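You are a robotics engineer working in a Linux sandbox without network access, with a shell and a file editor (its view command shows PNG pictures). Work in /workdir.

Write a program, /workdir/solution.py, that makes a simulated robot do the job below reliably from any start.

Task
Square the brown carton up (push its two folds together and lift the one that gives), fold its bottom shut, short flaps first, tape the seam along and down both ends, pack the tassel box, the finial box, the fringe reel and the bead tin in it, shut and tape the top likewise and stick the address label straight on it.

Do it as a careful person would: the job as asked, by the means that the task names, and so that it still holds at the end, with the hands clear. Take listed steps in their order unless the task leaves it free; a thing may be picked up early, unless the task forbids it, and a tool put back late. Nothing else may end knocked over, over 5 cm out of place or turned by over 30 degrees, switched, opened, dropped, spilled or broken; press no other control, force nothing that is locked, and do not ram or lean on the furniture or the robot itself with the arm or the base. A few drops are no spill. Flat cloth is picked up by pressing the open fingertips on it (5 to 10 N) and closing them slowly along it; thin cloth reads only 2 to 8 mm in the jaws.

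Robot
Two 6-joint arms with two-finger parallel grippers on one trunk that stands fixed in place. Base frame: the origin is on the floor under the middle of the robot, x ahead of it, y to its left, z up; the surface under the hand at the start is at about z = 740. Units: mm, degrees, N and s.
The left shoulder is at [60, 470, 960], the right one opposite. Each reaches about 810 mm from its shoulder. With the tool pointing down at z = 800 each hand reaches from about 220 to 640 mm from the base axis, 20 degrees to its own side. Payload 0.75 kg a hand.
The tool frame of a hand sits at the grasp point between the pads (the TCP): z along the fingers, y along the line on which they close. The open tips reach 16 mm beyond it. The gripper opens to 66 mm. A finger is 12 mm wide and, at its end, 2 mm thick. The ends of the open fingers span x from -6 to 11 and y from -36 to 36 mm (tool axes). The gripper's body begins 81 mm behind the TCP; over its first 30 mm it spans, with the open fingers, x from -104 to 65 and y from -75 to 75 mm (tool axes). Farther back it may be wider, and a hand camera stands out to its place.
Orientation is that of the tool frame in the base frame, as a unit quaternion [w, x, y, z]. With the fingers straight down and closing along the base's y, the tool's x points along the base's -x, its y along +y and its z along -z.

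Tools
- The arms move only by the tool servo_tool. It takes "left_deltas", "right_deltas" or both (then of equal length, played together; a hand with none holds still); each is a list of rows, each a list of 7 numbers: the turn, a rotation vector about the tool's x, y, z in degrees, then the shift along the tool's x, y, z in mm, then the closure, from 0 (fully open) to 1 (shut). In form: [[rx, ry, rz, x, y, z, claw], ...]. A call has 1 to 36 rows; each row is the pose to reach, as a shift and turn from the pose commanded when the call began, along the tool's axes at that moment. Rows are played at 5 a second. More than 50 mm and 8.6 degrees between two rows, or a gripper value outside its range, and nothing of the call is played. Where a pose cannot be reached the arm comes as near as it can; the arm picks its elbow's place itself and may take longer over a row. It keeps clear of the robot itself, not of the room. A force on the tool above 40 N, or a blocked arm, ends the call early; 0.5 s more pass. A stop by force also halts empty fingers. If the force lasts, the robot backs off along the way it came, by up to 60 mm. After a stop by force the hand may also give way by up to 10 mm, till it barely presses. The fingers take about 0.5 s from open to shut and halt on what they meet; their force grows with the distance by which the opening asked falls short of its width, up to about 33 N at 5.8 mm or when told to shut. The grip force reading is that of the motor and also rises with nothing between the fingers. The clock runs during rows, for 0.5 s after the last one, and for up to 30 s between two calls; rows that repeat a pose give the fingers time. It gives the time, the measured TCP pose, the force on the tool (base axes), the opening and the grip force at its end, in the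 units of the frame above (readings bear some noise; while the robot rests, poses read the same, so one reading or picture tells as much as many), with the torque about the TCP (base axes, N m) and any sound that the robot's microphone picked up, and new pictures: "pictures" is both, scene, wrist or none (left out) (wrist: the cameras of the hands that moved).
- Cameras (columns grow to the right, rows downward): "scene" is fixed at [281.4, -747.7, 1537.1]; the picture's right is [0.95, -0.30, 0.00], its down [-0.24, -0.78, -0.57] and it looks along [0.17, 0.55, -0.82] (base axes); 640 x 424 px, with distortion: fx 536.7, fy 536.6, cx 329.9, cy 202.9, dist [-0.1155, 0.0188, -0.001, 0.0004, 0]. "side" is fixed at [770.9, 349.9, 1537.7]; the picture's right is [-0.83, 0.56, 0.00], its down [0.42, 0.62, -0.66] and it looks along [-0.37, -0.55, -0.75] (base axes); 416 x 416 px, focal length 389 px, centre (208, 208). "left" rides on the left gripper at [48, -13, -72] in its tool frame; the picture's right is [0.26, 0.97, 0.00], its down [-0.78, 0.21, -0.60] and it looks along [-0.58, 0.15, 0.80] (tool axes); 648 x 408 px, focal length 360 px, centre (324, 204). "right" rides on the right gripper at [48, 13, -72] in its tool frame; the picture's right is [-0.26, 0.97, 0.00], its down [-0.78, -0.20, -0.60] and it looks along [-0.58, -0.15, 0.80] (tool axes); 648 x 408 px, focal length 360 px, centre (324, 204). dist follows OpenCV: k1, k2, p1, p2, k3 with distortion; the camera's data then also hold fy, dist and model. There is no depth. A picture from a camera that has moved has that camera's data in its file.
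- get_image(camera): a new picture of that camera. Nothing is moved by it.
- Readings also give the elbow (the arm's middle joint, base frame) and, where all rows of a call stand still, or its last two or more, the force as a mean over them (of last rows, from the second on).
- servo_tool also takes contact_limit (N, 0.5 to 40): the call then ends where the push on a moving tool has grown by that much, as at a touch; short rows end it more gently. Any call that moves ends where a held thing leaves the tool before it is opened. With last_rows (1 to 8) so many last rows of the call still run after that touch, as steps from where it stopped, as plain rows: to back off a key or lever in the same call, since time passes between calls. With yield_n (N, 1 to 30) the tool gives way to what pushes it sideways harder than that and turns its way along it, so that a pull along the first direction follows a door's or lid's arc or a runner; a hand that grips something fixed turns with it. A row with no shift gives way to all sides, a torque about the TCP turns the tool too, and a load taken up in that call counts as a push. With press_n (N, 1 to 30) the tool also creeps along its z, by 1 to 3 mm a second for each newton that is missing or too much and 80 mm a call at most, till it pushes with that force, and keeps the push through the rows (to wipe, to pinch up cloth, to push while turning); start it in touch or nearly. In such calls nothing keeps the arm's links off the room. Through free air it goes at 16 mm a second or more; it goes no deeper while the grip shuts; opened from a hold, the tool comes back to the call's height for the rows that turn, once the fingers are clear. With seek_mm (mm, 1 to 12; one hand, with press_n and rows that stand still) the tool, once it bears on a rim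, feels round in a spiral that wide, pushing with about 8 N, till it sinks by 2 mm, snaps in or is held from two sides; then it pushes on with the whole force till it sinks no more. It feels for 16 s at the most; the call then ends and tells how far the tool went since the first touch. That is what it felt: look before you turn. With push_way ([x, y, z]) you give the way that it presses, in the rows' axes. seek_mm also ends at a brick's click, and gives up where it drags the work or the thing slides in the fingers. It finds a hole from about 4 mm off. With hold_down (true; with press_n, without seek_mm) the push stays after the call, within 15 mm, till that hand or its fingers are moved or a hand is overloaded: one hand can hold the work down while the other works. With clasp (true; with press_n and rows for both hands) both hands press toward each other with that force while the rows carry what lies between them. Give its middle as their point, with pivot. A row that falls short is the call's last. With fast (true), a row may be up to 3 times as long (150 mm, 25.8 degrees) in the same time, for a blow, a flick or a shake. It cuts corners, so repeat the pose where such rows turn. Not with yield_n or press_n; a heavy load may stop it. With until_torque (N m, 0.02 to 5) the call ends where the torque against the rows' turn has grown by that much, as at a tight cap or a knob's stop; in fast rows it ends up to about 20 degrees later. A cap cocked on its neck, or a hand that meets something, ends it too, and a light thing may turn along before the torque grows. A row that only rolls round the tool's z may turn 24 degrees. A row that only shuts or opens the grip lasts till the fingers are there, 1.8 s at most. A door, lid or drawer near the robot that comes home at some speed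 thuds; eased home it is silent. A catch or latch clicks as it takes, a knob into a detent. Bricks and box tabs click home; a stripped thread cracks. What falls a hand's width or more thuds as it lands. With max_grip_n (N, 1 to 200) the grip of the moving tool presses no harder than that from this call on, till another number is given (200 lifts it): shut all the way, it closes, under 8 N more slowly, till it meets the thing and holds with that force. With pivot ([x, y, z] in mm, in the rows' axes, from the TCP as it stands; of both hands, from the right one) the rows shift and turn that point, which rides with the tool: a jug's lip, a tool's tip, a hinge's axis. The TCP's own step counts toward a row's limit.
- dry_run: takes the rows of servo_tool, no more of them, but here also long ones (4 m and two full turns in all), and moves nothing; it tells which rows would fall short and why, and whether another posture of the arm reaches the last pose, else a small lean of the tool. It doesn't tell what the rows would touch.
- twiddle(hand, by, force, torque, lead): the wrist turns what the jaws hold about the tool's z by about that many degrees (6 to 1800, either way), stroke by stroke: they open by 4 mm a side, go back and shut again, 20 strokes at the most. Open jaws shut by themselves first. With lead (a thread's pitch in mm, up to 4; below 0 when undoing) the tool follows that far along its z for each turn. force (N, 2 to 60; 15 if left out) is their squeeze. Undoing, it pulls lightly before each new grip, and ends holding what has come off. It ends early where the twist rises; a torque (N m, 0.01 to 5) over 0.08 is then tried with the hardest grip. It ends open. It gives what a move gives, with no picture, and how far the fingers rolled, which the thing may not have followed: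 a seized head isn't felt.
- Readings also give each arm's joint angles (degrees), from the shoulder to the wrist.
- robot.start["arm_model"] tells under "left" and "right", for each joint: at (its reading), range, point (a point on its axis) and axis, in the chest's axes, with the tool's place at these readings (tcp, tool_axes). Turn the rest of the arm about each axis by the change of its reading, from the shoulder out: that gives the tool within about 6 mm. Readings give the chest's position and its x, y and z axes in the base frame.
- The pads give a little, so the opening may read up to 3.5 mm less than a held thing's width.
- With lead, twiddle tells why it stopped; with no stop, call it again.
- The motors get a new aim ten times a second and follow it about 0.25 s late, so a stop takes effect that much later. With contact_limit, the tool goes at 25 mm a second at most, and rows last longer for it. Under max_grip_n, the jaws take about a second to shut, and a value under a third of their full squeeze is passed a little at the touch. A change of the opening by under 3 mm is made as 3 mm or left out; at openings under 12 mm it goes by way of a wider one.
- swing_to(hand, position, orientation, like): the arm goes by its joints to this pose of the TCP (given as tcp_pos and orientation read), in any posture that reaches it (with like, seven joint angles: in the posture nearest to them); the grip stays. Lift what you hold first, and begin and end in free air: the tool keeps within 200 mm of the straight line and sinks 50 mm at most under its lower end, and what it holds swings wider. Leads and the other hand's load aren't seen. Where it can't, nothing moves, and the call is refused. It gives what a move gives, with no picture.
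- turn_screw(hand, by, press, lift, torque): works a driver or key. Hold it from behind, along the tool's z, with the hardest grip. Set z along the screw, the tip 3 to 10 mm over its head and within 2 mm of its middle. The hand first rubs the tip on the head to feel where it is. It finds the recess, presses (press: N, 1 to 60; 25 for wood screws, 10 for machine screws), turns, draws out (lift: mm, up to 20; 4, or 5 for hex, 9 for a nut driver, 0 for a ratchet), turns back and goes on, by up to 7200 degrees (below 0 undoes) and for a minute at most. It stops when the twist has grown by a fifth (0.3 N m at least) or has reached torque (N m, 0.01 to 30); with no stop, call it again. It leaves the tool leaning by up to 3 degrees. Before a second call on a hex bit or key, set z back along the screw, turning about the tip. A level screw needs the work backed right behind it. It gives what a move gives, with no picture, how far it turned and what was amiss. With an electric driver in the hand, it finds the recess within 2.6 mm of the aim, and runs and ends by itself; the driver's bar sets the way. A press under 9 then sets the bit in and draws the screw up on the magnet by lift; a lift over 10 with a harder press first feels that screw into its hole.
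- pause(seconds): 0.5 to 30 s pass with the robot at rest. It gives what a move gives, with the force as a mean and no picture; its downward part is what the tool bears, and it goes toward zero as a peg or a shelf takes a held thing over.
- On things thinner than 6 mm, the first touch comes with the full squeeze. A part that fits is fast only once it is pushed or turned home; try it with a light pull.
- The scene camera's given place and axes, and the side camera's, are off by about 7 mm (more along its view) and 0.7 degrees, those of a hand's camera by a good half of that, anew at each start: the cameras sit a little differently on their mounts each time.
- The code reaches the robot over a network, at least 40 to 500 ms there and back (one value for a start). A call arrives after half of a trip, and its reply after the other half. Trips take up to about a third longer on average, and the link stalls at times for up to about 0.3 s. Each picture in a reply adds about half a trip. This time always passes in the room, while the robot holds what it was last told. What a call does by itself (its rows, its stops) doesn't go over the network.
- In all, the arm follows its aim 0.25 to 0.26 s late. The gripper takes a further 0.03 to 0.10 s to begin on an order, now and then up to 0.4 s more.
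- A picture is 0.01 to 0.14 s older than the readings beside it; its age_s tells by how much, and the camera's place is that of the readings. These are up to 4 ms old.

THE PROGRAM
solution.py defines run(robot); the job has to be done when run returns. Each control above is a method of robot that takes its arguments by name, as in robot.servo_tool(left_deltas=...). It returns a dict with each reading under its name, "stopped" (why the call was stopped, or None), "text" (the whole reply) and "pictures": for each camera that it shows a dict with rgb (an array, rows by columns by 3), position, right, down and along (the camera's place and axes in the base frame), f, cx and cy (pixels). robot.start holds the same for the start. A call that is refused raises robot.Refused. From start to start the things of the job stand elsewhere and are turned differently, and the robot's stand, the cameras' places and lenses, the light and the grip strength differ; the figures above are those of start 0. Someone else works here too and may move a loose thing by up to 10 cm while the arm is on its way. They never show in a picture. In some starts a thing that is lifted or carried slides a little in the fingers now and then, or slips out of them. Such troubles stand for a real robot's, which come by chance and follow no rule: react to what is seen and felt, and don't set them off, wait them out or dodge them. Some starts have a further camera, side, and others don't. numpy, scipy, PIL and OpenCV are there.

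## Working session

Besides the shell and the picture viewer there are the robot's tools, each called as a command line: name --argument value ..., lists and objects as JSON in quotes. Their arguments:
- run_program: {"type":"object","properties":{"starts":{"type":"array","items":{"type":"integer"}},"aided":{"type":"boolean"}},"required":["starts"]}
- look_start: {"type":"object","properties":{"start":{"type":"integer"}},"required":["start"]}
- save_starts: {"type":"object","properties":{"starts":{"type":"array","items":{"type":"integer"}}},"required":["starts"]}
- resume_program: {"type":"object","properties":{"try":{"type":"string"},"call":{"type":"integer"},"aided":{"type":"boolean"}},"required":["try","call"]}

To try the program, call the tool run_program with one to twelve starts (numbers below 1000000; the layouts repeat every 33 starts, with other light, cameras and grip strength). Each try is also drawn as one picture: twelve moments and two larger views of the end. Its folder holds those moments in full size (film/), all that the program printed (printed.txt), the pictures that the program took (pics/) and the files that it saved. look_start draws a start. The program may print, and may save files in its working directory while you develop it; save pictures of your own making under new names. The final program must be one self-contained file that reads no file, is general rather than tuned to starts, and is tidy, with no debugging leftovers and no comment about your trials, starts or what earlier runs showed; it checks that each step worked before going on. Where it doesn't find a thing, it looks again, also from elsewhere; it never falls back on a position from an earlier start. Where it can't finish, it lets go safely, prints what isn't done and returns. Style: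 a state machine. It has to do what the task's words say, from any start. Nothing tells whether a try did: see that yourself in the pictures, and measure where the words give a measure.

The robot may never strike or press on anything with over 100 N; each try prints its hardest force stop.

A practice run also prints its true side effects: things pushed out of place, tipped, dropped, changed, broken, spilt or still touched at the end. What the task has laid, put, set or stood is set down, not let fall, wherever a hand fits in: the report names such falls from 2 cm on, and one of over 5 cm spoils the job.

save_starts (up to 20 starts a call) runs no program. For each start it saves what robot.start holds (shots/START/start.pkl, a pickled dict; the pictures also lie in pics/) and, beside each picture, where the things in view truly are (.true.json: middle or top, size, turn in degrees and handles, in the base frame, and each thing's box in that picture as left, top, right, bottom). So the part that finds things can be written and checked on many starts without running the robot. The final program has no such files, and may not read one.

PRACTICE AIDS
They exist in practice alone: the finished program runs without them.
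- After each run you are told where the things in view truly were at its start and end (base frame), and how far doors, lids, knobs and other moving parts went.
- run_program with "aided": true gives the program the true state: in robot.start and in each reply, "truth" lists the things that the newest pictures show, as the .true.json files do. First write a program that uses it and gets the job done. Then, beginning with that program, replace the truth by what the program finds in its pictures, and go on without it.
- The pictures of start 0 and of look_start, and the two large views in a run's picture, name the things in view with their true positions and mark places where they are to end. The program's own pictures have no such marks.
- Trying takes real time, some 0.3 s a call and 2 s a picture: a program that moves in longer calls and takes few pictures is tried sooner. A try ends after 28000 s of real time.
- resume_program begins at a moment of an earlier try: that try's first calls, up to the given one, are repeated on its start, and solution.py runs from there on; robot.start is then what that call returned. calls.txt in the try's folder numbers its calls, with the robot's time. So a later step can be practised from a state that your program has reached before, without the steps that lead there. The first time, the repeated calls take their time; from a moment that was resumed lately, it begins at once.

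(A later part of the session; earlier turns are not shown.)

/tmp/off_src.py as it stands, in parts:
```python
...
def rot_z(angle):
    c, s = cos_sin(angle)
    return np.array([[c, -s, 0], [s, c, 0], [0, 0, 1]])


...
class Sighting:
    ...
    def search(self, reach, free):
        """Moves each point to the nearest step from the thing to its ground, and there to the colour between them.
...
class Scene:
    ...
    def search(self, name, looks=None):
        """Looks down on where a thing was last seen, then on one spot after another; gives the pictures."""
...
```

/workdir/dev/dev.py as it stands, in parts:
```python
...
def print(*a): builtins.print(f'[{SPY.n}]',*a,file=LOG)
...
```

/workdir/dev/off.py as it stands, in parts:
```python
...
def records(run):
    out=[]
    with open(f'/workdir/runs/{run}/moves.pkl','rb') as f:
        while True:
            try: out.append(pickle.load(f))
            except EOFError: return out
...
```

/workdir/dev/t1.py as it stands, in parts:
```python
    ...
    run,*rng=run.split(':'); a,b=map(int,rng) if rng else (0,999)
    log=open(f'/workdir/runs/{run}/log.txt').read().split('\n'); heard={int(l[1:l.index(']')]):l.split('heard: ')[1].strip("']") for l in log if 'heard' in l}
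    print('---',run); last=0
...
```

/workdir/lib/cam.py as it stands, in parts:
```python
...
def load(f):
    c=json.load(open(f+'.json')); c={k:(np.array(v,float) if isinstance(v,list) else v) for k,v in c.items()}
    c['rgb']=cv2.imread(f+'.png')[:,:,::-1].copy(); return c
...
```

```bash
cd /workdir; cat dev/t10.py; cat dev/snd.py; python3 dev/t10.py 084_start85:150 084_start85:249 084_start85:299 084_start85:453 084_start85:502 084_start97:154 084_start97:207
```

```text
# t10.py RUN:call .. : the picture taken at a call, cropped about the right end wall
import sys,glob,json,cv2,numpy as np
exec(open('/workdir/dev/off.py').read())
rows=[]
for a in sys.argv[1:]:
    run,n=a.split(':'); n=int(n); S,sees=load_run(run); see=[s for s in sees if s[1]<=n and s[2]=='carton' and s[5] is not None][-1]; shots=[S[k] for k in see[3]]
    look=look_of(see[4][0]); t=locate(shots,[look],others_of(see),see[5][:3]); seam=seam_of(stance_of(look.up,*t.values[:4]))
    shots=shots+[S[n]]; e=LENGTH/2+CARD
    s=np.arange(-230,230.,.8)[None,:]+np.zeros((100,1)); y=np.linspace(40,-40,100)[:,None]+0*s
    P=seam(np.stack([np.clip(s,-e,e),y,CARD-np.maximum(np.abs(s)-e,0)],-1))
    ims=[(sh.colours(sh.project(P))[...,::-1]*255).astype(np.uint8) for sh in shots]
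    best=lambda k:ims[int(np.argmax([unit(seam.inverse()(sh.camera().p)-(k*e,0,-25))[0]*k for sh in shots]))]
    im=np.hstack([best(-1)[:,:288],best(1)[:,288:]]); cv2.putText(im,a[4:],(200,12),0,.45,(255,255,255),1)
    for z in (25,50):
        for k in (-1,1): c=int((230+k*(e+z))/.8); cv2.line(im,(c,0),(c,8),(0,255,0),1)
    rows.append(im)
if len(rows)%2: rows.append(rows[0]*0)
cv2.imwrite('/workdir/v/a.png',np.vstack([np.hstack(rows[i:i+2]) for i in range(0,len(rows),2)]))
import glob,sys,re
for d in sorted(glob.glob('/workdir/runs/'+sys.argv[1])):
    L=[(int(l[1:l.index(']')]),l.strip()) for l in open(d+'/log.txt') if l.startswith('[')]; a=0
    for n,l in L:
        if 'feel_handle' in l and '!' not in l: a=n; fh=float(l.split()[-1])
        if re.search(r'tape_seam (True|False)',l) and (len(sys.argv)>2 or 'False' in l):
            snd=' '.join(f'{k-n}'+''.join(w[0] for w in x.split('heard: ')[1].split("'")[0].split(', ')) for k,x in L if a<k<=n and 'heard' in x)
            sh=[x.split()[-1][:4] for k,x in L if k>n and 'tape_share' in x][:1]
            print(d.split('/')[-1],n,l.split()[-1][0],f'fh{fh:.1f}',snd,*sh)
```

View /workdir/v/a.png

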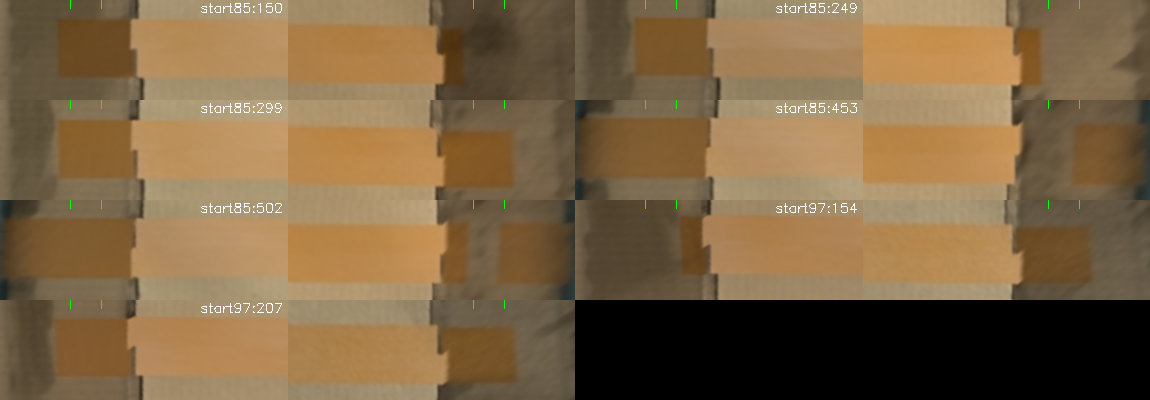

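```bash
cd /workdir; cat > dev/t13.py <<'EOF'
# t13.py RUN:call .. : the moves of the strip that ended at that call, lags and forces along the seam
exec(open('/workdir/dev/off.py').read())
for a in sys.argv[1:]:
    run,n=a.split(':'); n=int(n); R=records(run); L={int(l[1:l.index(']')]):l.split('heard: ')[1].split("'")[0] for l in open(f'/workdir/runs/{run}/log.txt') if 'heard: ' in l}
    see=[l for l in open(f'/workdir/runs/{run}/log.txt') if 'see carton' in l and int(l[1:l.index(']')])<n][-1]; v=[float(x) for x in see.split('[')[2].split(']')[0].split()]
    M=rot_z(v[2]); print(a,v)
    for r in R:
        if r[0]=='move' and n-16<r[1]<=n and 'tape_seam' in r[2]:
            d=r[4]['right']; l=r[4]['left']; print(r[1]-n,'lag',d['lag']@M,'turn',d['turn']@M,'F',(d['F']@M).round(),'q5',round(d['q'][4]),'g',round(d['gap'],1),'| left',l['lag']@M,L.get(r[1],''))
EOF
python3 dev/t13.py 084_start85:137 084_start85:441 084_start85:490 084_start98:310 084_start97:141 | sed 's/  */ /g; s/\[ /[/g'
```

```text
084_start85:137 [383.3, -165.7, 133.5, 87.1, 89.0, 90.0, 92.0, 89.3]
-15 lag [-2.5 0.4 -0.9] turn [-0. 0. -0.2] F [8. 12. -14.] q5 81 g 21.8 | left [-0.9 -6.6 1. ] 
-14 lag [-1.8 1.2 -3.1] turn [0.2 0.5 0.1] F [-1. -2. -0.] q5 88 g 21.8 | left [-0.9 -6.6 1. ] 
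-13 lag [3.2 -0.1 -2.4] turn [0.4 -0.7 0.1] F [-16. -11. -6.] q5 86 g 21.8 | left [-0.9 -6.6 1. ] 
-12 lag [3.2 -0.2 0.6] turn [0.4 -0.3 -0. ] F [9. 12. -7.] q5 90 g 21.8 | left [-0.6 -5.5 1. ] rip
-11 lag [3.8 -1.1 1. ] turn [0.2 -0.4 0.3] F [11. 12. -6.] q5 97 g 21.8 | left [-0.6 -5.5 1. ] rip
-10 lag [-1. 0.8 -3.7] turn [0.6 -0.5 -0.1] F [-16. -13. -2.] q5 94 g 21.8 | left [-0.6 -5.5 1. ] 
-9 lag [-1.4 -2.5 -2.1] turn [0.5 0.1 0.2] F [-4. -12. 2.] q5 60 g 21.8 | left [-0.6 -5.5 1. ] 
-8 lag [1.1 -0.5 -1.3] turn [0.1 -0.7 -0.4] F [-1. -6. 4.] q5 56 g 21.8 | left [-1.1 -6.4 1.2] rip, rip, rip, rip
-7 lag [2.4 -0. -1.4] turn [0.1 -0.8 -0.3] F [-1. -4. 2.] q5 57 g 21.8 | left [-0.2 -2.1 3.4] 
-6 lag [-1.6 -0.2 -2.3] turn [0.2 0.2 0.1] F [-6. 9. -9.] q5 67 g 21.8 | left [-0.6 -1.9 1.8] rip, rip, rip
-5 lag [3.1 -0.7 -0.9] turn [0.2 -0.5 0.2] F [-17. 8. -5.] q5 101 g 21.8 | left [-0.6 -1.9 1.8] 
-4 lag [-2.1 -1.6 1.1] turn [0. 0.6 -0.1] F [20. -7. -4.] q5 100 g 21.8 | left [0. -0.8 1.5] rip
-3 lag [-5.6 -2.1 13.5] turn [-0.1 1.9 -0.1] F [21. -9. 0.] q5 100 g 21.8 | left [0. -0.8 1.5] 
-2 lag [0.7 -6.7 28.6] turn [-1.4 2.7 2. ] F [23. -7. 7.] q5 96 g 22.1 | left [0.1 -1. 1.3] 
-1 lag [4.3 -8.5 34.1] turn [-1.6 2.9 3. ] F [22. -6. 9.] q5 94 g 22.9 | left [0.1 -1. 1.3] 
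0 lag [-3.9 -1.7 -2.9] turn [0.2 0.5 -0.3] F [2. 11. -16.] q5 83 g 22.1 | left [-0.5 -1.9 -4.7] snap
084_start85:441 [393.3, -159.3, 138.0, 91.0, 90.8, 90.1, 89.4, 86.3]
-15 lag [-1.4 0.4 -2.2] turn [0.1 -0. -0.2] F [10. 11. -9.] q5 71 g 21.8 | left [-2.5 -12.2 0. ] 
-14 lag [1. 1.8 1.6] turn [0.3 0.1 -0. ] F [14. 11. -4.] q5 83 g 21.8 | left [-2.5 -12.2 0. ] 
-13 lag [5.2 0.7 -2.9] turn [0.4 -0.9 0.2] F [-17. -11. -8.] q5 82 g 21.8 | left [-2.5 -12.2 0. ] rip
-12 lag [4.1 -0.4 1. ] turn [0.4 -0.3 0. ] F [9. 12. -3.] q5 85 g 21.8 | left [-2.5 -12.2 0. ] snap, rip
-11 lag [7.5 -1.8 6.9] turn [0.3 -1.2 0.3] F [14. 14. -3.] q5 94 g 21.8 | left [-2.5 -12.2 0. ] rip
-10 lag [-0.8 1.1 -4.2] turn [0.4 -0.6 -0.2] F [-17. -13. -5.] q5 89 g 21.8 | left [-2.7 -12. 0.2] rip
-9 lag [1.5 -1.5 -2.9] turn [0.4 -0.2 0.5] F [-5. -12. -1.] q5 46 g 21.8 | left [-2.7 -12. 0.2] 
-8 lag [4.1 3.4 -5.1] turn [0.8 -0.9 -0.5] F [-3. -10. 0.] q5 40 g 21.8 | left [-2.7 -12. 0.2] rip, rip
-7 lag [3.8 4.5 -5.2] turn [0.9 -0.9 -0.5] F [-3. -8. 0.] q5 40 g 21.8 | left [-2.3 -1.4 2.7] rip
-6 lag [-1.5 1.8 -1.3] turn [0.4 0.2 -0. ] F [-5. 9. -7.] q5 50 g 21.8 | left [-1.1 -0.7 0.7] rip, rip, rip
-5 lag [1.8 0. 0.7] turn [-0.1 -0.2 0.2] F [-13. 9. -1.] q5 96 g 21.8 | left [-1.1 -0.7 0.7] 
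-4 lag [-5.9 -0.4 5.1] turn [0. 1.2 -0.2] F [4. 0. -5.] q5 95 g 21.8 | left [-0.1 -0.4 0.6] 
-3 lag [-4.2 -1.2 15.6] turn [-0.3 1.6 0.2] F [19. -8. -1.] q5 95 g 21.8 | left [0. -0.6 0.5] 
-2 lag [2. -5.8 29.4] turn [-1.3 2.8 1.9] F [19. -7. 4.] q5 91 g 22.1 | left [0. -0.6 0.5] 
-1 lag [4.6 -8.9 34.6] turn [-1.2 3.3 2.9] F [19. -5. 7.] q5 88 g 23.1 | left [0. -0.6 0.5] 
0 lag [-0.4 0.8 -2.7] turn [0.4 0.4 0.2] F [3. 8. -9.] q5 64 g 22.1 | left [0.7 -0.6 -5. ] snap
084_start85:490 [393.5, -160.8, 138.6, 91.3, 90.3, 90.0, 89.8, 86.0]
-15 lag [-2. 1.2 -1.8] turn [0.4 -0.1 -0.2] F [8. 12. -10.] q5 72 g 21.8 | left [1.3 1.3 -0.1] 
-14 lag [0.5 3.1 -2.8] turn [0.5 0.5 0.1] F [14. 11. -2.] q5 84 g 21.8 | left [1.3 1.3 -0.1] 
-13 lag [6.1 -0. -4. ] turn [0.5 -1. 0.3] F [-15. -8. -9.] q5 82 g 21.8 | left [1.3 1.3 -0.1] rip
-12 lag [4.1 -0.3 1.4] turn [0.4 -0.4 0.1] F [11. 11. -4.] q5 86 g 21.8 | left [1.3 1.3 -0.1] snap, rip
-11 lag [5.7 -1.7 3.6] turn [0.3 -0.5 0.2] F [14. 13. -2.] q5 94 g 21.8 | left [1.3 1.3 -0.1] rip
-10 lag [-0.8 1.8 -4.5] turn [0.3 -0.7 0.1] F [-17. -13. -5.] q5 90 g 21.8 | left [1.3 1.3 -0.1] 
-9 lag [-0.1 0.8 -4.1] turn [0.6 -0.1 0.3] F [-5. -11. -2.] q5 46 g 21.8 | left [1.3 1.3 -0.1] 
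-8 lag [3.7 5.2 -7.2] turn [1.1 -0.9 -0.6] F [-3. -7. -2.] q5 40 g 21.8 | left [1.3 1.3 -0.1] rip, rip, rip
-7 lag [4.3 4.8 -6.4] turn [1. -0.9 -0.7] F [-2. -7. -1.] q5 40 g 21.8 | left [0.3 -0.4 2.2] 
-6 lag [-2.2 1.9 -1.7] turn [0.4 0.4 0.2] F [-6. 9. -7.] q5 49 g 21.8 | left [-0.3 -1.3 0.8] rip, rip, rip
-5 lag [1.7 -1.3 -0.3] turn [0. -0.2 0.3] F [-13. 9. -1.] q5 95 g 21.8 | left [-0.4 -1.1 1. ] 
-4 lag [-6.6 -1.2 5.8] turn [-0.1 1. -0.5] F [15. -8. -6.] q5 95 g 21.8 | left [0.4 -1. 0.3] rip
-3 lag [-24.2 -0.1 17.6] turn [0.6 3.3 -1.9] F [12. -9. -3.] q5 95 g 21.8 | left [-0.1 -0.9 1. ] 
-2 lag [-24. -1.6 24.5] turn [0.4 4. -1.5] F [12. -7. 2.] q5 90 g 23.1 | left [0. -1.1 0.8] rip
-1 lag [-29. -7. 35.9] turn [-0.1 5.1 -0.7] F [9. -7. 6.] q5 88 g 23.9 | left [0. -1.1 0.8] 
0 lag [-1.7 0.8 -3.4] turn [0.3 0.4 0.1] F [3. 10. -12.] q5 64 g 22.1 | left [-0.5 -0.9 -5.2] rip, snap
084_start98:310 [389.4, -159.0, 138.1, 91.7, 91.6, 90.0, 90.0, 88.2]
-15 lag [0.2 1.1 -1.2] turn [0.2 0.1 0.1] F [8. 10. -8.] q5 70 g 21.8 | left [-3.5 -12.9 0.1] 
-14 lag [-1.6 1. -1.3] turn [0.2 0.4 0.1] F [14. 9. -3.] q5 81 g 21.8 | left [-3.5 -12.9 0.1] 
-13 lag [-1. 1. -3.7] turn [0.4 -0.4 -0.4] F [-16. -8. -9.] q5 79 g 21.8 | left [-3.5 -12.9 0.1] rip
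-12 lag [3.1 0.2 -0.9] turn [0.3 0. 0.4] F [9. 9. -4.] q5 84 g 21.8 | left [-3.5 -12.9 0.1] snap, rip
-11 lag [3.1 -2. 1.6] turn [0.1 -0.1 0.4] F [12. 12. -4.] q5 92 g 21.8 | left [-3.5 -12.9 0.1] rip
-10 lag [-0.4 1.5 -5. ] turn [0.4 -0.6 0.1] F [-15. -10. -7.] q5 87 g 21.8 | left [-3.5 -12.9 0.1] 
-9 lag [0.6 0.4 -4. ] turn [0.4 -0.2 0.5] F [-6. -12. -2.] q5 44 g 21.8 | left [-3.5 -12.9 0.1] 
-8 lag [0.6 2.2 -1.6] turn [0.4 -0.4 -0.3] F [-3. -8. 5.] q5 39 g 21.8 | left [-3.5 -12.9 0.1] rip, rip, rip
-7 lag [0.5 2.6 -1.4] turn [0.4 -0.3 -0.2] F [-2. -8. 3.] q5 39 g 21.8 | left [-1. -0.8 2. ] 
-6 lag [-1.5 0.2 -2.7] turn [0.5 0.2 0.1] F [-6. 8. -7.] q5 49 g 21.8 | left [-1.3 -1.7 0.9] rip, rip, rip
-5 lag [1.3 -1.4 0.5] turn [0.2 -0.4 0.1] F [-13. 9. -2.] q5 95 g 21.8 | left [-0.9 -1.7 1.3] 
-4 lag [-1.8 0.3 0.1] turn [0.2 0.8 -0.3] F [15. -7. -9.] q5 95 g 21.8 | left [0.1 -1.3 1.2] rip
-3 lag [-2.6 1.8 2.9] turn [0.3 1.4 -0.3] F [18. -9. -7.] q5 94 g 21.8 | left [0.2 -1.5 1.1] 
-2 lag [-3.5 0.3 2.1] turn [0.3 1.4 0.1] F [18. -8. -8.] q5 90 g 21.8 | left [0.2 -1.5 1.1] rip
-1 lag [-3.6 1. 1.9] turn [0.6 1.3 -0. ] F [17. -8. -8.] q5 87 g 21.8 | left [0.2 -1.5 1.1] rip
0 lag [-1.4 0.4 -3.5] turn [0.3 0.4 -0.2] F [3. 10. -11.] q5 64 g 21.8 | left [-0.3 -1. -4.3] snap, rip, snap
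084_start97:141 [386.3, -166.8, 135.3, 87.7, 88.9, 90.1, 88.9, 88.9]
-15 lag [0.6 -0.1 -1.1] turn [0.1 -0.3 -0.2] F [10. 11. -13.] q5 85 g 22.0 | left [-1.9 -8.8 0.7] 
-14 lag [-0.2 1.1 -0.8] turn [0. 0.4 0.1] F [-1. -0. -1.] q5 91 g 22.0 | left [-1.9 -8.8 0.7] 
-13 lag [4.7 -0.3 -2.5] turn [0.3 -0.8 0.2] F [-20. -12. -4.] q5 89 g 22.0 | left [-1.9 -8.8 0.7] 
-12 lag [8.6 -1.5 1.9] turn [0.3 -0.5 0.9] F [12. 10. -7.] q5 93 g 23.1 | left [-1.9 -8.8 0.7] 
-11 lag [6.4 -1.3 0.1] turn [0.2 0. 0.6] F [14. 12. -8.] q5 100 g 23.1 | left [-1.9 -8.8 0.7] 
-10 lag [-1.8 0.2 -3.3] turn [0.3 -0.4 -0.3] F [-19. -13. -1.] q5 97 g 23.1 | left [-1.9 -8.8 0.7] rip
-9 lag [1. -0.6 -3.3] turn [0.5 -0.1 0.4] F [-5. -13. 2.] q5 61 g 22.0 | left [-1.9 -8.8 0.7] 
-8 lag [-1.9 2.4 -0.5] turn [0.3 -0.1 -0.2] F [-2. -4. 3.] q5 57 g 22.0 | left [-1.9 -8.8 0.7] rip, rip, rip, rip
-7 lag [0. 2. -0.4] turn [0.2 -0.1 -0.3] F [-1. -3. 4.] q5 57 g 22.0 | left [-1.3 -1.2 2.8] 
-6 lag [-1. 1.6 -2.8] turn [0.4 0.2 0.3] F [-6. 10. -8.] q5 66 g 22.0 | left [-0.8 -1.4 1.5] rip, rip, rip
-5 lag [0.6 1.9 -1. ] turn [0.3 -0.3 0.2] F [-14. 10. -5.] q5 99 g 22.0 | left [-0.8 -1.4 1.5] 
-4 lag [-5.1 0.6 -3.1] turn [0.4 0.6 -0.7] F [13. -5. -8.] q5 98 g 22.7 | left [0.9 -0.8 1.2] rip
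-3 lag [-5.4 -0.6 2.1] turn [0.5 1.6 -0.2] F [19. -10. -7.] q5 98 g 23.3 | left [0.6 -1. 1.7] rip
-2 lag [-4.6 0.4 2.5] turn [0.4 1.6 -0.2] F [18. -10. -5.] q5 94 g 23.3 | left [0.6 -1.2 1.5] rip
-1 lag [-3.4 0.8 1.8] turn [0.4 1.5 -0. ] F [16. -8. -7.] q5 91 g 23.3 | left [0.6 -1.2 1.5] 
0 lag [-1.9 0.1 -3.2] turn [0.3 0.4 -0. ] F [3. 11. -16.] q5 84 g 22.7 | left [-1.3 -3. -4.3] snap
```

```bash
cd /workdir; cat > dev/t14.py <<'EOF'
# t14.py globs : lags on the walls of all strips
exec(open('/workdir/dev/off.py').read())
rows=[]
for run in sorted(p.split('/')[-1] for g in sys.argv[1:] for p in glob.glob('/workdir/runs/'+g)):
    try: R=records(run); log=open(f'/workdir/runs/{run}/log.txt').read().split('\n')
    except Exception: continue
    N=lambda l:int(l[1:l.index(']')])
    for l in log:
        if re.search(r'tape_seam (True|False)',l):
            n=N(l); see=[x for x in log if 'see carton' in x and N(x)<n][-1]; v=[float(x) for x in see.split('[')[2].split(']')[0].split()]; M=rot_z(v[2])
            D={r[1]-n:r[4]['right'] for r in R if r[0]=='move' and n-16<r[1]<=n}
            sh=[x.split()[-1][:4] for x in log if 'tape_share' in x and N(x)>n][:1]; fh=[x.split()[-1][:4] for x in log if 'feel_handle' in x and '!' not in x and N(x)<n][-1]
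            snd={N(x)-n:''.join(w[0] for w in x.split('heard: ')[1].split("'")[0].split(', ')) for x in log if 'heard: ' in x and n-16<N(x)<=n}
            rows.append((run,n,'True' in l,float(sh[0]) if sh else 0,float(fh),{k:d['lag']@M for k,d in D.items()},{k:d['gap'] for k,d in D.items()},snd))
pickle.dump(rows,open('/tmp/strips.pkl','wb'))
good=[r for r in rows if r[2] and r[3]==1]
print(len(rows),len(good))
for k in (-13,-12,-11,-8,-5,-4,-3,-2,-1):
    A=np.array([r[5][k] for r in good]); print(k,'x',np.percentile(A[:,0],[0,5,50,95,100]),'z',np.percentile(A[:,2],[0,5,50,95,100]),'gap',np.percentile([r[6][k] for r in good],[50,95,100]))
for r in rows:
    if not(r[2] and r[3]==1): print(r[0][:3]+r[0][9:],r[1],str(r[2])[0],r[3],'fh',r[4],' '.join(f'{k}:({r[5][k][0]:.0f},{r[5][k][2]:.0f},g{r[6][k]-21.8:.0f}){r[7].get(k,"")}' for k in (-13,-12,-11,-8,-4,-3,-2,-1)))
EOF
python3 dev/t14.py '075_*' '077_*' '079_*' '081_*' '082_*' '084_*'
```

```text
Traceback (most recent call last):
  File "/workdir/dev/t14.py", line 10, in <module>
    n=N(l); see=[x for x in log if 'see carton' in x and N(x)<n][-1]; v=[float(x) for x in see.split('[')[2].split(']')[0].split()]; M=rot_z(v[2])
                                                                                           ~~~~~~~~~~~~~~^^^
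IndexError: list index out of range
```

```bash
cd /workdir; sed -i "s/if 'see carton' in x and N(x)<n/if 'see carton [' in x and N(x)<n/" dev/t14.py; python3 dev/t14.py '075_*' '077_*' '079_*' '081_*' '082_*' '084_*'; grep -l "see carton NOT" runs/0[78]*/log.txt
```

```text
155 132
-13 x [-2.6  0.   3.1  5.1  8.9] z [-4.7 -4.  -2.6  0.8  5.9] gap [21.9 22.2 22.8]
-12 x [-2.2 -0.3  4.   7.   8.5] z [-5.  -3.9  0.4  1.9  2.7] gap [22.  22.7 23.1]
-11 x [-1.8 -0.5  3.3  6.   7.8] z [-5.2 -4.1  0.1  3.3  7.9] gap [22.  22.7 23.1]
-8 x [-5.9 -3.8 -1.1  1.1  2.6] z [-4.8 -3.6 -1.7  1.9  6.5] gap [21.8 22.  22. ]
-5 x [-4.2 -3.3  0.5  2.2  4.9] z [-3.3 -2.1 -0.1  3.   7.5] gap [21.8 22.  23.2]
-4 x [-7.2 -6.  -2.4  0.8  2.4] z [-4.1 -2.8 -1.1  2.9  3.8] gap [22.  22.8 23.4]
-3 x [-6.3 -5.5 -3.  -2.  -1.6] z [ 0.1  0.9  2.5  5.7 12.8] gap [22.  23.2 23.4]
-2 x [-8.3 -6.3 -3.7 -1.6 -0.7] z [-4.8 -3.3  2.2  3.4  4.5] gap [22.1 23.2 23.4]
runs/070_start10/log.txt
runs/070_start12/log.txt
runs/070_start13/log.txt
runs/070_start14/log.txt
runs/070_start19/log.txt
runs/070_start2/log.txt
runs/070_start20/log.txt
runs/070_start21/log.txt
runs/070_start4/log.txt
runs/070_start6/log.txt
runs/070_start7/log.txt
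runs/070_start8/log.txt
runs/071_start15/log.txt
runs/071_start16/log.txt
runs/071_start17/log.txt
runs/071_start19/log.txt
runs/071_start2/log.txt
runs/071_start20/log.txt
runs/071_start22/log.txt
runs/071_start4/log.txt
runs/071_start7/log.txt
runs/071_start8/log.txt
runs/075_start33/log.txt
runs/075_start34/log.txt
runs/075_start38/log.txt
runs/075_start39/log.txt
runs/075_start42/log.txt
runs/075_start43/log.txt
runs/075_start44/log.txt
runs/075_start45/log.txt
runs/075_start46/log.txt
runs/075_start47/log.txt
runs/075_start51/log.txt
runs/077_start23/log.txt
runs/077_start26/log.txt
runs/077_start56/log.txt
runs/077_start57/log.txt
runs/077_start58/log.txt
runs/077_start59/log.txt
runs/077_start60/log.txt
runs/077_start61/log.txt
runs/077_start62/log.txt
runs/077_start63/log.txt
runs/079_start23/log.txt
runs/079_start35/log.txt
runs/079_start37/log.txt
runs/079_start40/log.txt
runs/079_start41/log.txt
runs/079_start48/log.txt
runs/079_start49/log.txt
runs/079_start50/log.txt
runs/079_start64/log.txt
runs/079_start65/log.txt
runs/079_start89/log.txt
runs/079_start95/log.txt
runs/081_start49/log.txt
runs/081_start66/log.txt
runs/081_start67/log.txt
runs/081_start71/log.txt
runs/081_start72/log.txt
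runs/081_start75/log.txt
runs/081_start76/log.txt
runs/081_start77/log.txt
runs/081_start78/log.txt
runs/081_start79/log.txt
runs/081_start89/log.txt
runs/082_start80/log.txt
runs/082_start84/log.txt
runs/082_start86/log.txt
runs/082_start87/log.txt
runs/082_start88/log.txt
runs/082_start90/log.txt
runs/082_start91/log.txt
runs/082_start92/log.txt
runs/082_start93/log.txt
runs/082_start94/log.txt
runs/082_start96/log.txt
runs/084_start100/log.txt
runs/084_start101/log.txt
runs/084_start102/log.txt
runs/084_start103/log.txt
runs/084_start104/log.txt
runs/084_start105/log.txt
runs/084_start106/log.txt
runs/084_start107/log.txt
runs/084_start85/log.txt
runs/084_start97/log.txt
runs/084_start98/log.txt
runs/084_start99/log.txtTraceback (most recent call last):
  File "/workdir/dev/t14.py", line 19, in <module>
    A=np.array([r[5][k] for r in good]); print(k,'x',np.percentile(A[:,0],[0,5,50,95,100]),'z',np.percentile(A[:,2],[0,5,50,95,100]),'gap',np.percentile([r[6][k] for r in good],[50,95,100]))
                ~~~~^^^
KeyError: -1
```

```bash
cd /workdir; sed -i "s/for k in (-13,-12,-11,-8,-5,-4,-3,-2,-1):/for k in ():/; s/for k in (-13,-12,-11,-8,-4,-3,-2,-1)))/for k in (-13,-12,-11,-10,-8,-4,-3,-2,-1) if k in r[5]))/" dev/t14.py; python3 dev/t14.py '075_*' '077_*' '079_*' '081_*' '082_*' '084_*'; python3 - <<'EOF'
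import pickle
rows=pickle.load(open('/tmp/strips.pkl','rb'))
print(sorted([(round(r[5][-3][2],1),round(r[5][-2][2],1),r[0][:3]+r[0][9:],r[1]) for r in rows if r[2] and r[3]==1])[-8:])
EOF
```

```text
155 132
07533 186 F 1.0 fh -0.1 -13:(4,0,g2)r -12:(-11,-6,g2)r -11:(1,-4,g0) -10:(-2,6,g0)rrrr -8:(-1,-2,g0)rrr -4:(-4,1,g1)r -3:(-3,1,g1) -2:(-2,-2,g1)s
07533 240 F 1.0 fh -0.6 -13:(5,1,g1)r -12:(-5,-3,g1) -11:(-2,-4,g0) -10:(0,-0,g0)rrrr -8:(0,-2,g0)rrr -4:(-4,1,g1)r -3:(-4,1,g1) -2:(-2,-1,g1)s
07533 295 F 1.0 fh -0.4 -13:(1,-1,g1)r -12:(-13,-7,g2)r -11:(2,-1,g0)r -10:(-3,8,g0)rrr -8:(2,-1,g0)rrr -4:(-4,1,g1)r -3:(-4,1,g1) -2:(-1,-2,g0)s
07757 159 F 1.0 fh -4.0 -13:(5,-3,g0) -12:(8,-0,g1) -11:(6,0,g1)r -10:(1,-3,g1) -8:(-4,1,g0)rrrr -4:(-5,-2,g1)r -3:(-5,3,g1)r -2:(-4,1,g1)r -1:(-3,3,g1)
07757 364 F 1.0 fh -4.3 -13:(4,-1,g0)r -12:(7,-1,g1) -11:(5,-0,g1)sr -10:(1,-1,g0)r -8:(-0,0,g0)rrrr -4:(-5,-0,g1)r -3:(-5,1,g1)r -2:(-4,2,g1)r -1:(-3,3,g1)sr
07757 416 F 1.0 fh -4.6 -13:(4,-1,g0)r -12:(7,1,g1)sr -11:(6,1,g1) -10:(1,-1,g1)sr -8:(-2,-3,g0)rrr -4:(-6,-3,g1)r -3:(-6,2,g1)r -2:(-4,1,g2)r -1:(-9,2,g3)sr
07923 389 F 0.93 fh -3.9 -13:(6,-2,g0) -12:(8,1,g1)r -11:(7,1,g1) -10:(1,-2,g1)sr -8:(0,-4,g0)rrr -4:(-6,-1,g1)r -3:(-4,2,g1)r -2:(-4,4,g2)r -1:(-3,2,g2)sr
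07935 200 F 1.0 fh -3.3 -13:(4,-1,g1) -12:(7,0,g2) -11:(5,-0,g2)r -10:(-5,-2,g1)r -8:(-2,2,g0)rrrr -4:(-6,-0,g1)r -3:(-6,0,g1)r -2:(-3,1,g1)r -1:(-9,3,g2)
07935 402 F 1.0 fh -3.1 -13:(4,-2,g0)r -12:(7,0,g1) -11:(4,-0,g1)sr -10:(0,-2,g0) -8:(-1,-2,g0)rrrr -4:(-9,-1,g1)r -3:(-4,1,g1) -2:(-3,-0,g2)r -1:(-3,1,g2)sr
07935 453 F 1.0 fh -3.0 -13:(4,-1,g0)r -12:(6,1,g1) -11:(4,0,g1)sr -10:(1,-3,g1)r -8:(-2,-1,g0)rrrr -4:(-7,-3,g1)r -3:(-5,-0,g2) -2:(-4,1,g2)r -1:(-3,2,g2)sr
07935 504 F 1.0 fh -3.2 -13:(3,-2,g0) -12:(5,0,g1) -11:(4,-0,g1) -10:(0,-2,g1)r -8:(-3,-2,g0)s -4:(-7,-3,g1) -3:(-5,-1,g2) -2:(-4,1,g2) -1:(-4,1,g2)
07964 150 F 0.93 fh -1.5 -13:(4,-2,g0) -12:(8,1,g1) -11:(6,0,g1)r -10:(-4,-3,g1) -8:(-0,-0,g-0)rrrr -4:(-5,-1,g0)r -3:(-5,1,g1)r -2:(-6,1,g1)r -1:(-3,1,g1)
08149 312 F 0.93 fh -1.8 -13:(3,-2,g0)rsr -12:(4,1,g0)sr -11:(4,4,g0)r -10:(1,-3,g0)r -8:(0,-3,g0)rrr -4:(1,-0,g0)r -3:(-7,15,g0)r -2:(1,29,g0) -1:(4,34,g1)
08166 174 F 0.89 fh 0.54 -13:(3,-3,g0) -12:(5,1,g0)r -11:(4,1,g0)r -10:(-1,-4,g1) -8:(-3,5,g0)rrrr -4:(-2,-2,g0) -3:(-3,2,g0) -2:(-6,2,g1) -1:(-7,3,g1)
08167 170 F 0.93 fh -3.5 -13:(4,-3,g-0) -12:(2,-1,g-0)r -11:(3,1,g-0)r -10:(-2,-3,g-0) -8:(-0,-5,g-0)rrr -4:(-1,1,g-0)r -3:(-7,15,g-0)r -2:(1,31,g0) -1:(4,35,g1)
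08177 229 F 0.89 fh -2.3 -13:(0,-3,g0) -12:(7,1,g1)r -11:(4,0,g1)r -10:(-6,-1,g1) -8:(-5,3,g-0)rrrr -4:(-3,-2,g0) -3:(-5,-0,g1) -2:(-7,1,g1) -1:(-4,1,g1)
08177 282 F 1.0 fh -1.8 -13:(3,-2,g0) -12:(5,1,g0)r -11:(4,0,g0)r -10:(-3,-4,g0) -8:(-2,-2,g0)rrrr -4:(-4,-0,g0)r -3:(-5,1,g0)r -2:(-7,2,g1) -1:(-4,2,g1)
08485 137 F 0.93 fh 4.92 -13:(3,-2,g0) -12:(3,1,g0)r -11:(4,1,g0)r -10:(-1,-4,g0) -8:(1,-1,g0)rrrr -4:(-2,1,g0)r -3:(-6,13,g0) -2:(1,29,g0) -1:(4,34,g1)
08485 188 F 0.93 fh 5.09 -13:(6,-2,g0) -12:(4,1,g0)r -11:(5,-0,g0)r -10:(-2,-3,g0) -8:(3,-5,g0)rrr -4:(-5,6,g0)r -3:(-2,14,g0) -2:(1,29,g0) -1:(5,33,g1)
08485 286 F 1.0 fh 4.82 -13:(7,-2,g0)r -12:(5,0,g0)r -11:(7,4,g0)r -10:(-2,-3,g0) -8:(6,-7,g0)rr -4:(0,-1,g0)r -3:(-2,4,g0) -2:(-4,1,g0)r -1:(-3,2,g0)
08485 441 F 0.89 fh 5.13 -13:(5,-3,g0)r -12:(4,1,g0)sr -11:(8,7,g0)r -10:(-1,-4,g0)r -8:(4,-5,g0)rr -4:(-6,5,g0) -3:(-4,16,g0) -2:(2,29,g0) -1:(5,35,g1)
08485 490 T 0.93 fh 4.75 -13:(6,-4,g0)r -12:(4,1,g0)sr -11:(6,4,g0)r -10:(-1,-5,g0) -8:(4,-7,g0)rrr -4:(-7,6,g0)r -3:(-24,18,g0) -2:(-24,25,g1)r -1:(-29,36,g2)
08497 141 F 0.93 fh -1.8 -13:(5,-2,g0) -12:(9,2,g1) -11:(6,0,g1) -10:(-2,-3,g1)r -8:(-2,-1,g0)rrrr -4:(-5,-3,g1)r -3:(-5,2,g2)r -2:(-5,3,g2)r -1:(-3,2,g2)
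[(np.float64(5.5), np.float64(2.4), '07950', 287), (np.float64(5.9), np.float64(2.4), '08280', 169), (np.float64(6.1), np.float64(1.9), '08178', 370), (np.float64(6.2), np.float64(3.0), '07995', 171), (np.float64(6.3), np.float64(2.0), '07995', 347), (np.float64(6.6), np.float64(2.5), '08149', 364), (np.float64(7.0), np.float64(2.0), '08167', 223), (np.float64(12.8), np.float64(2.5), '08280', 320)]
```

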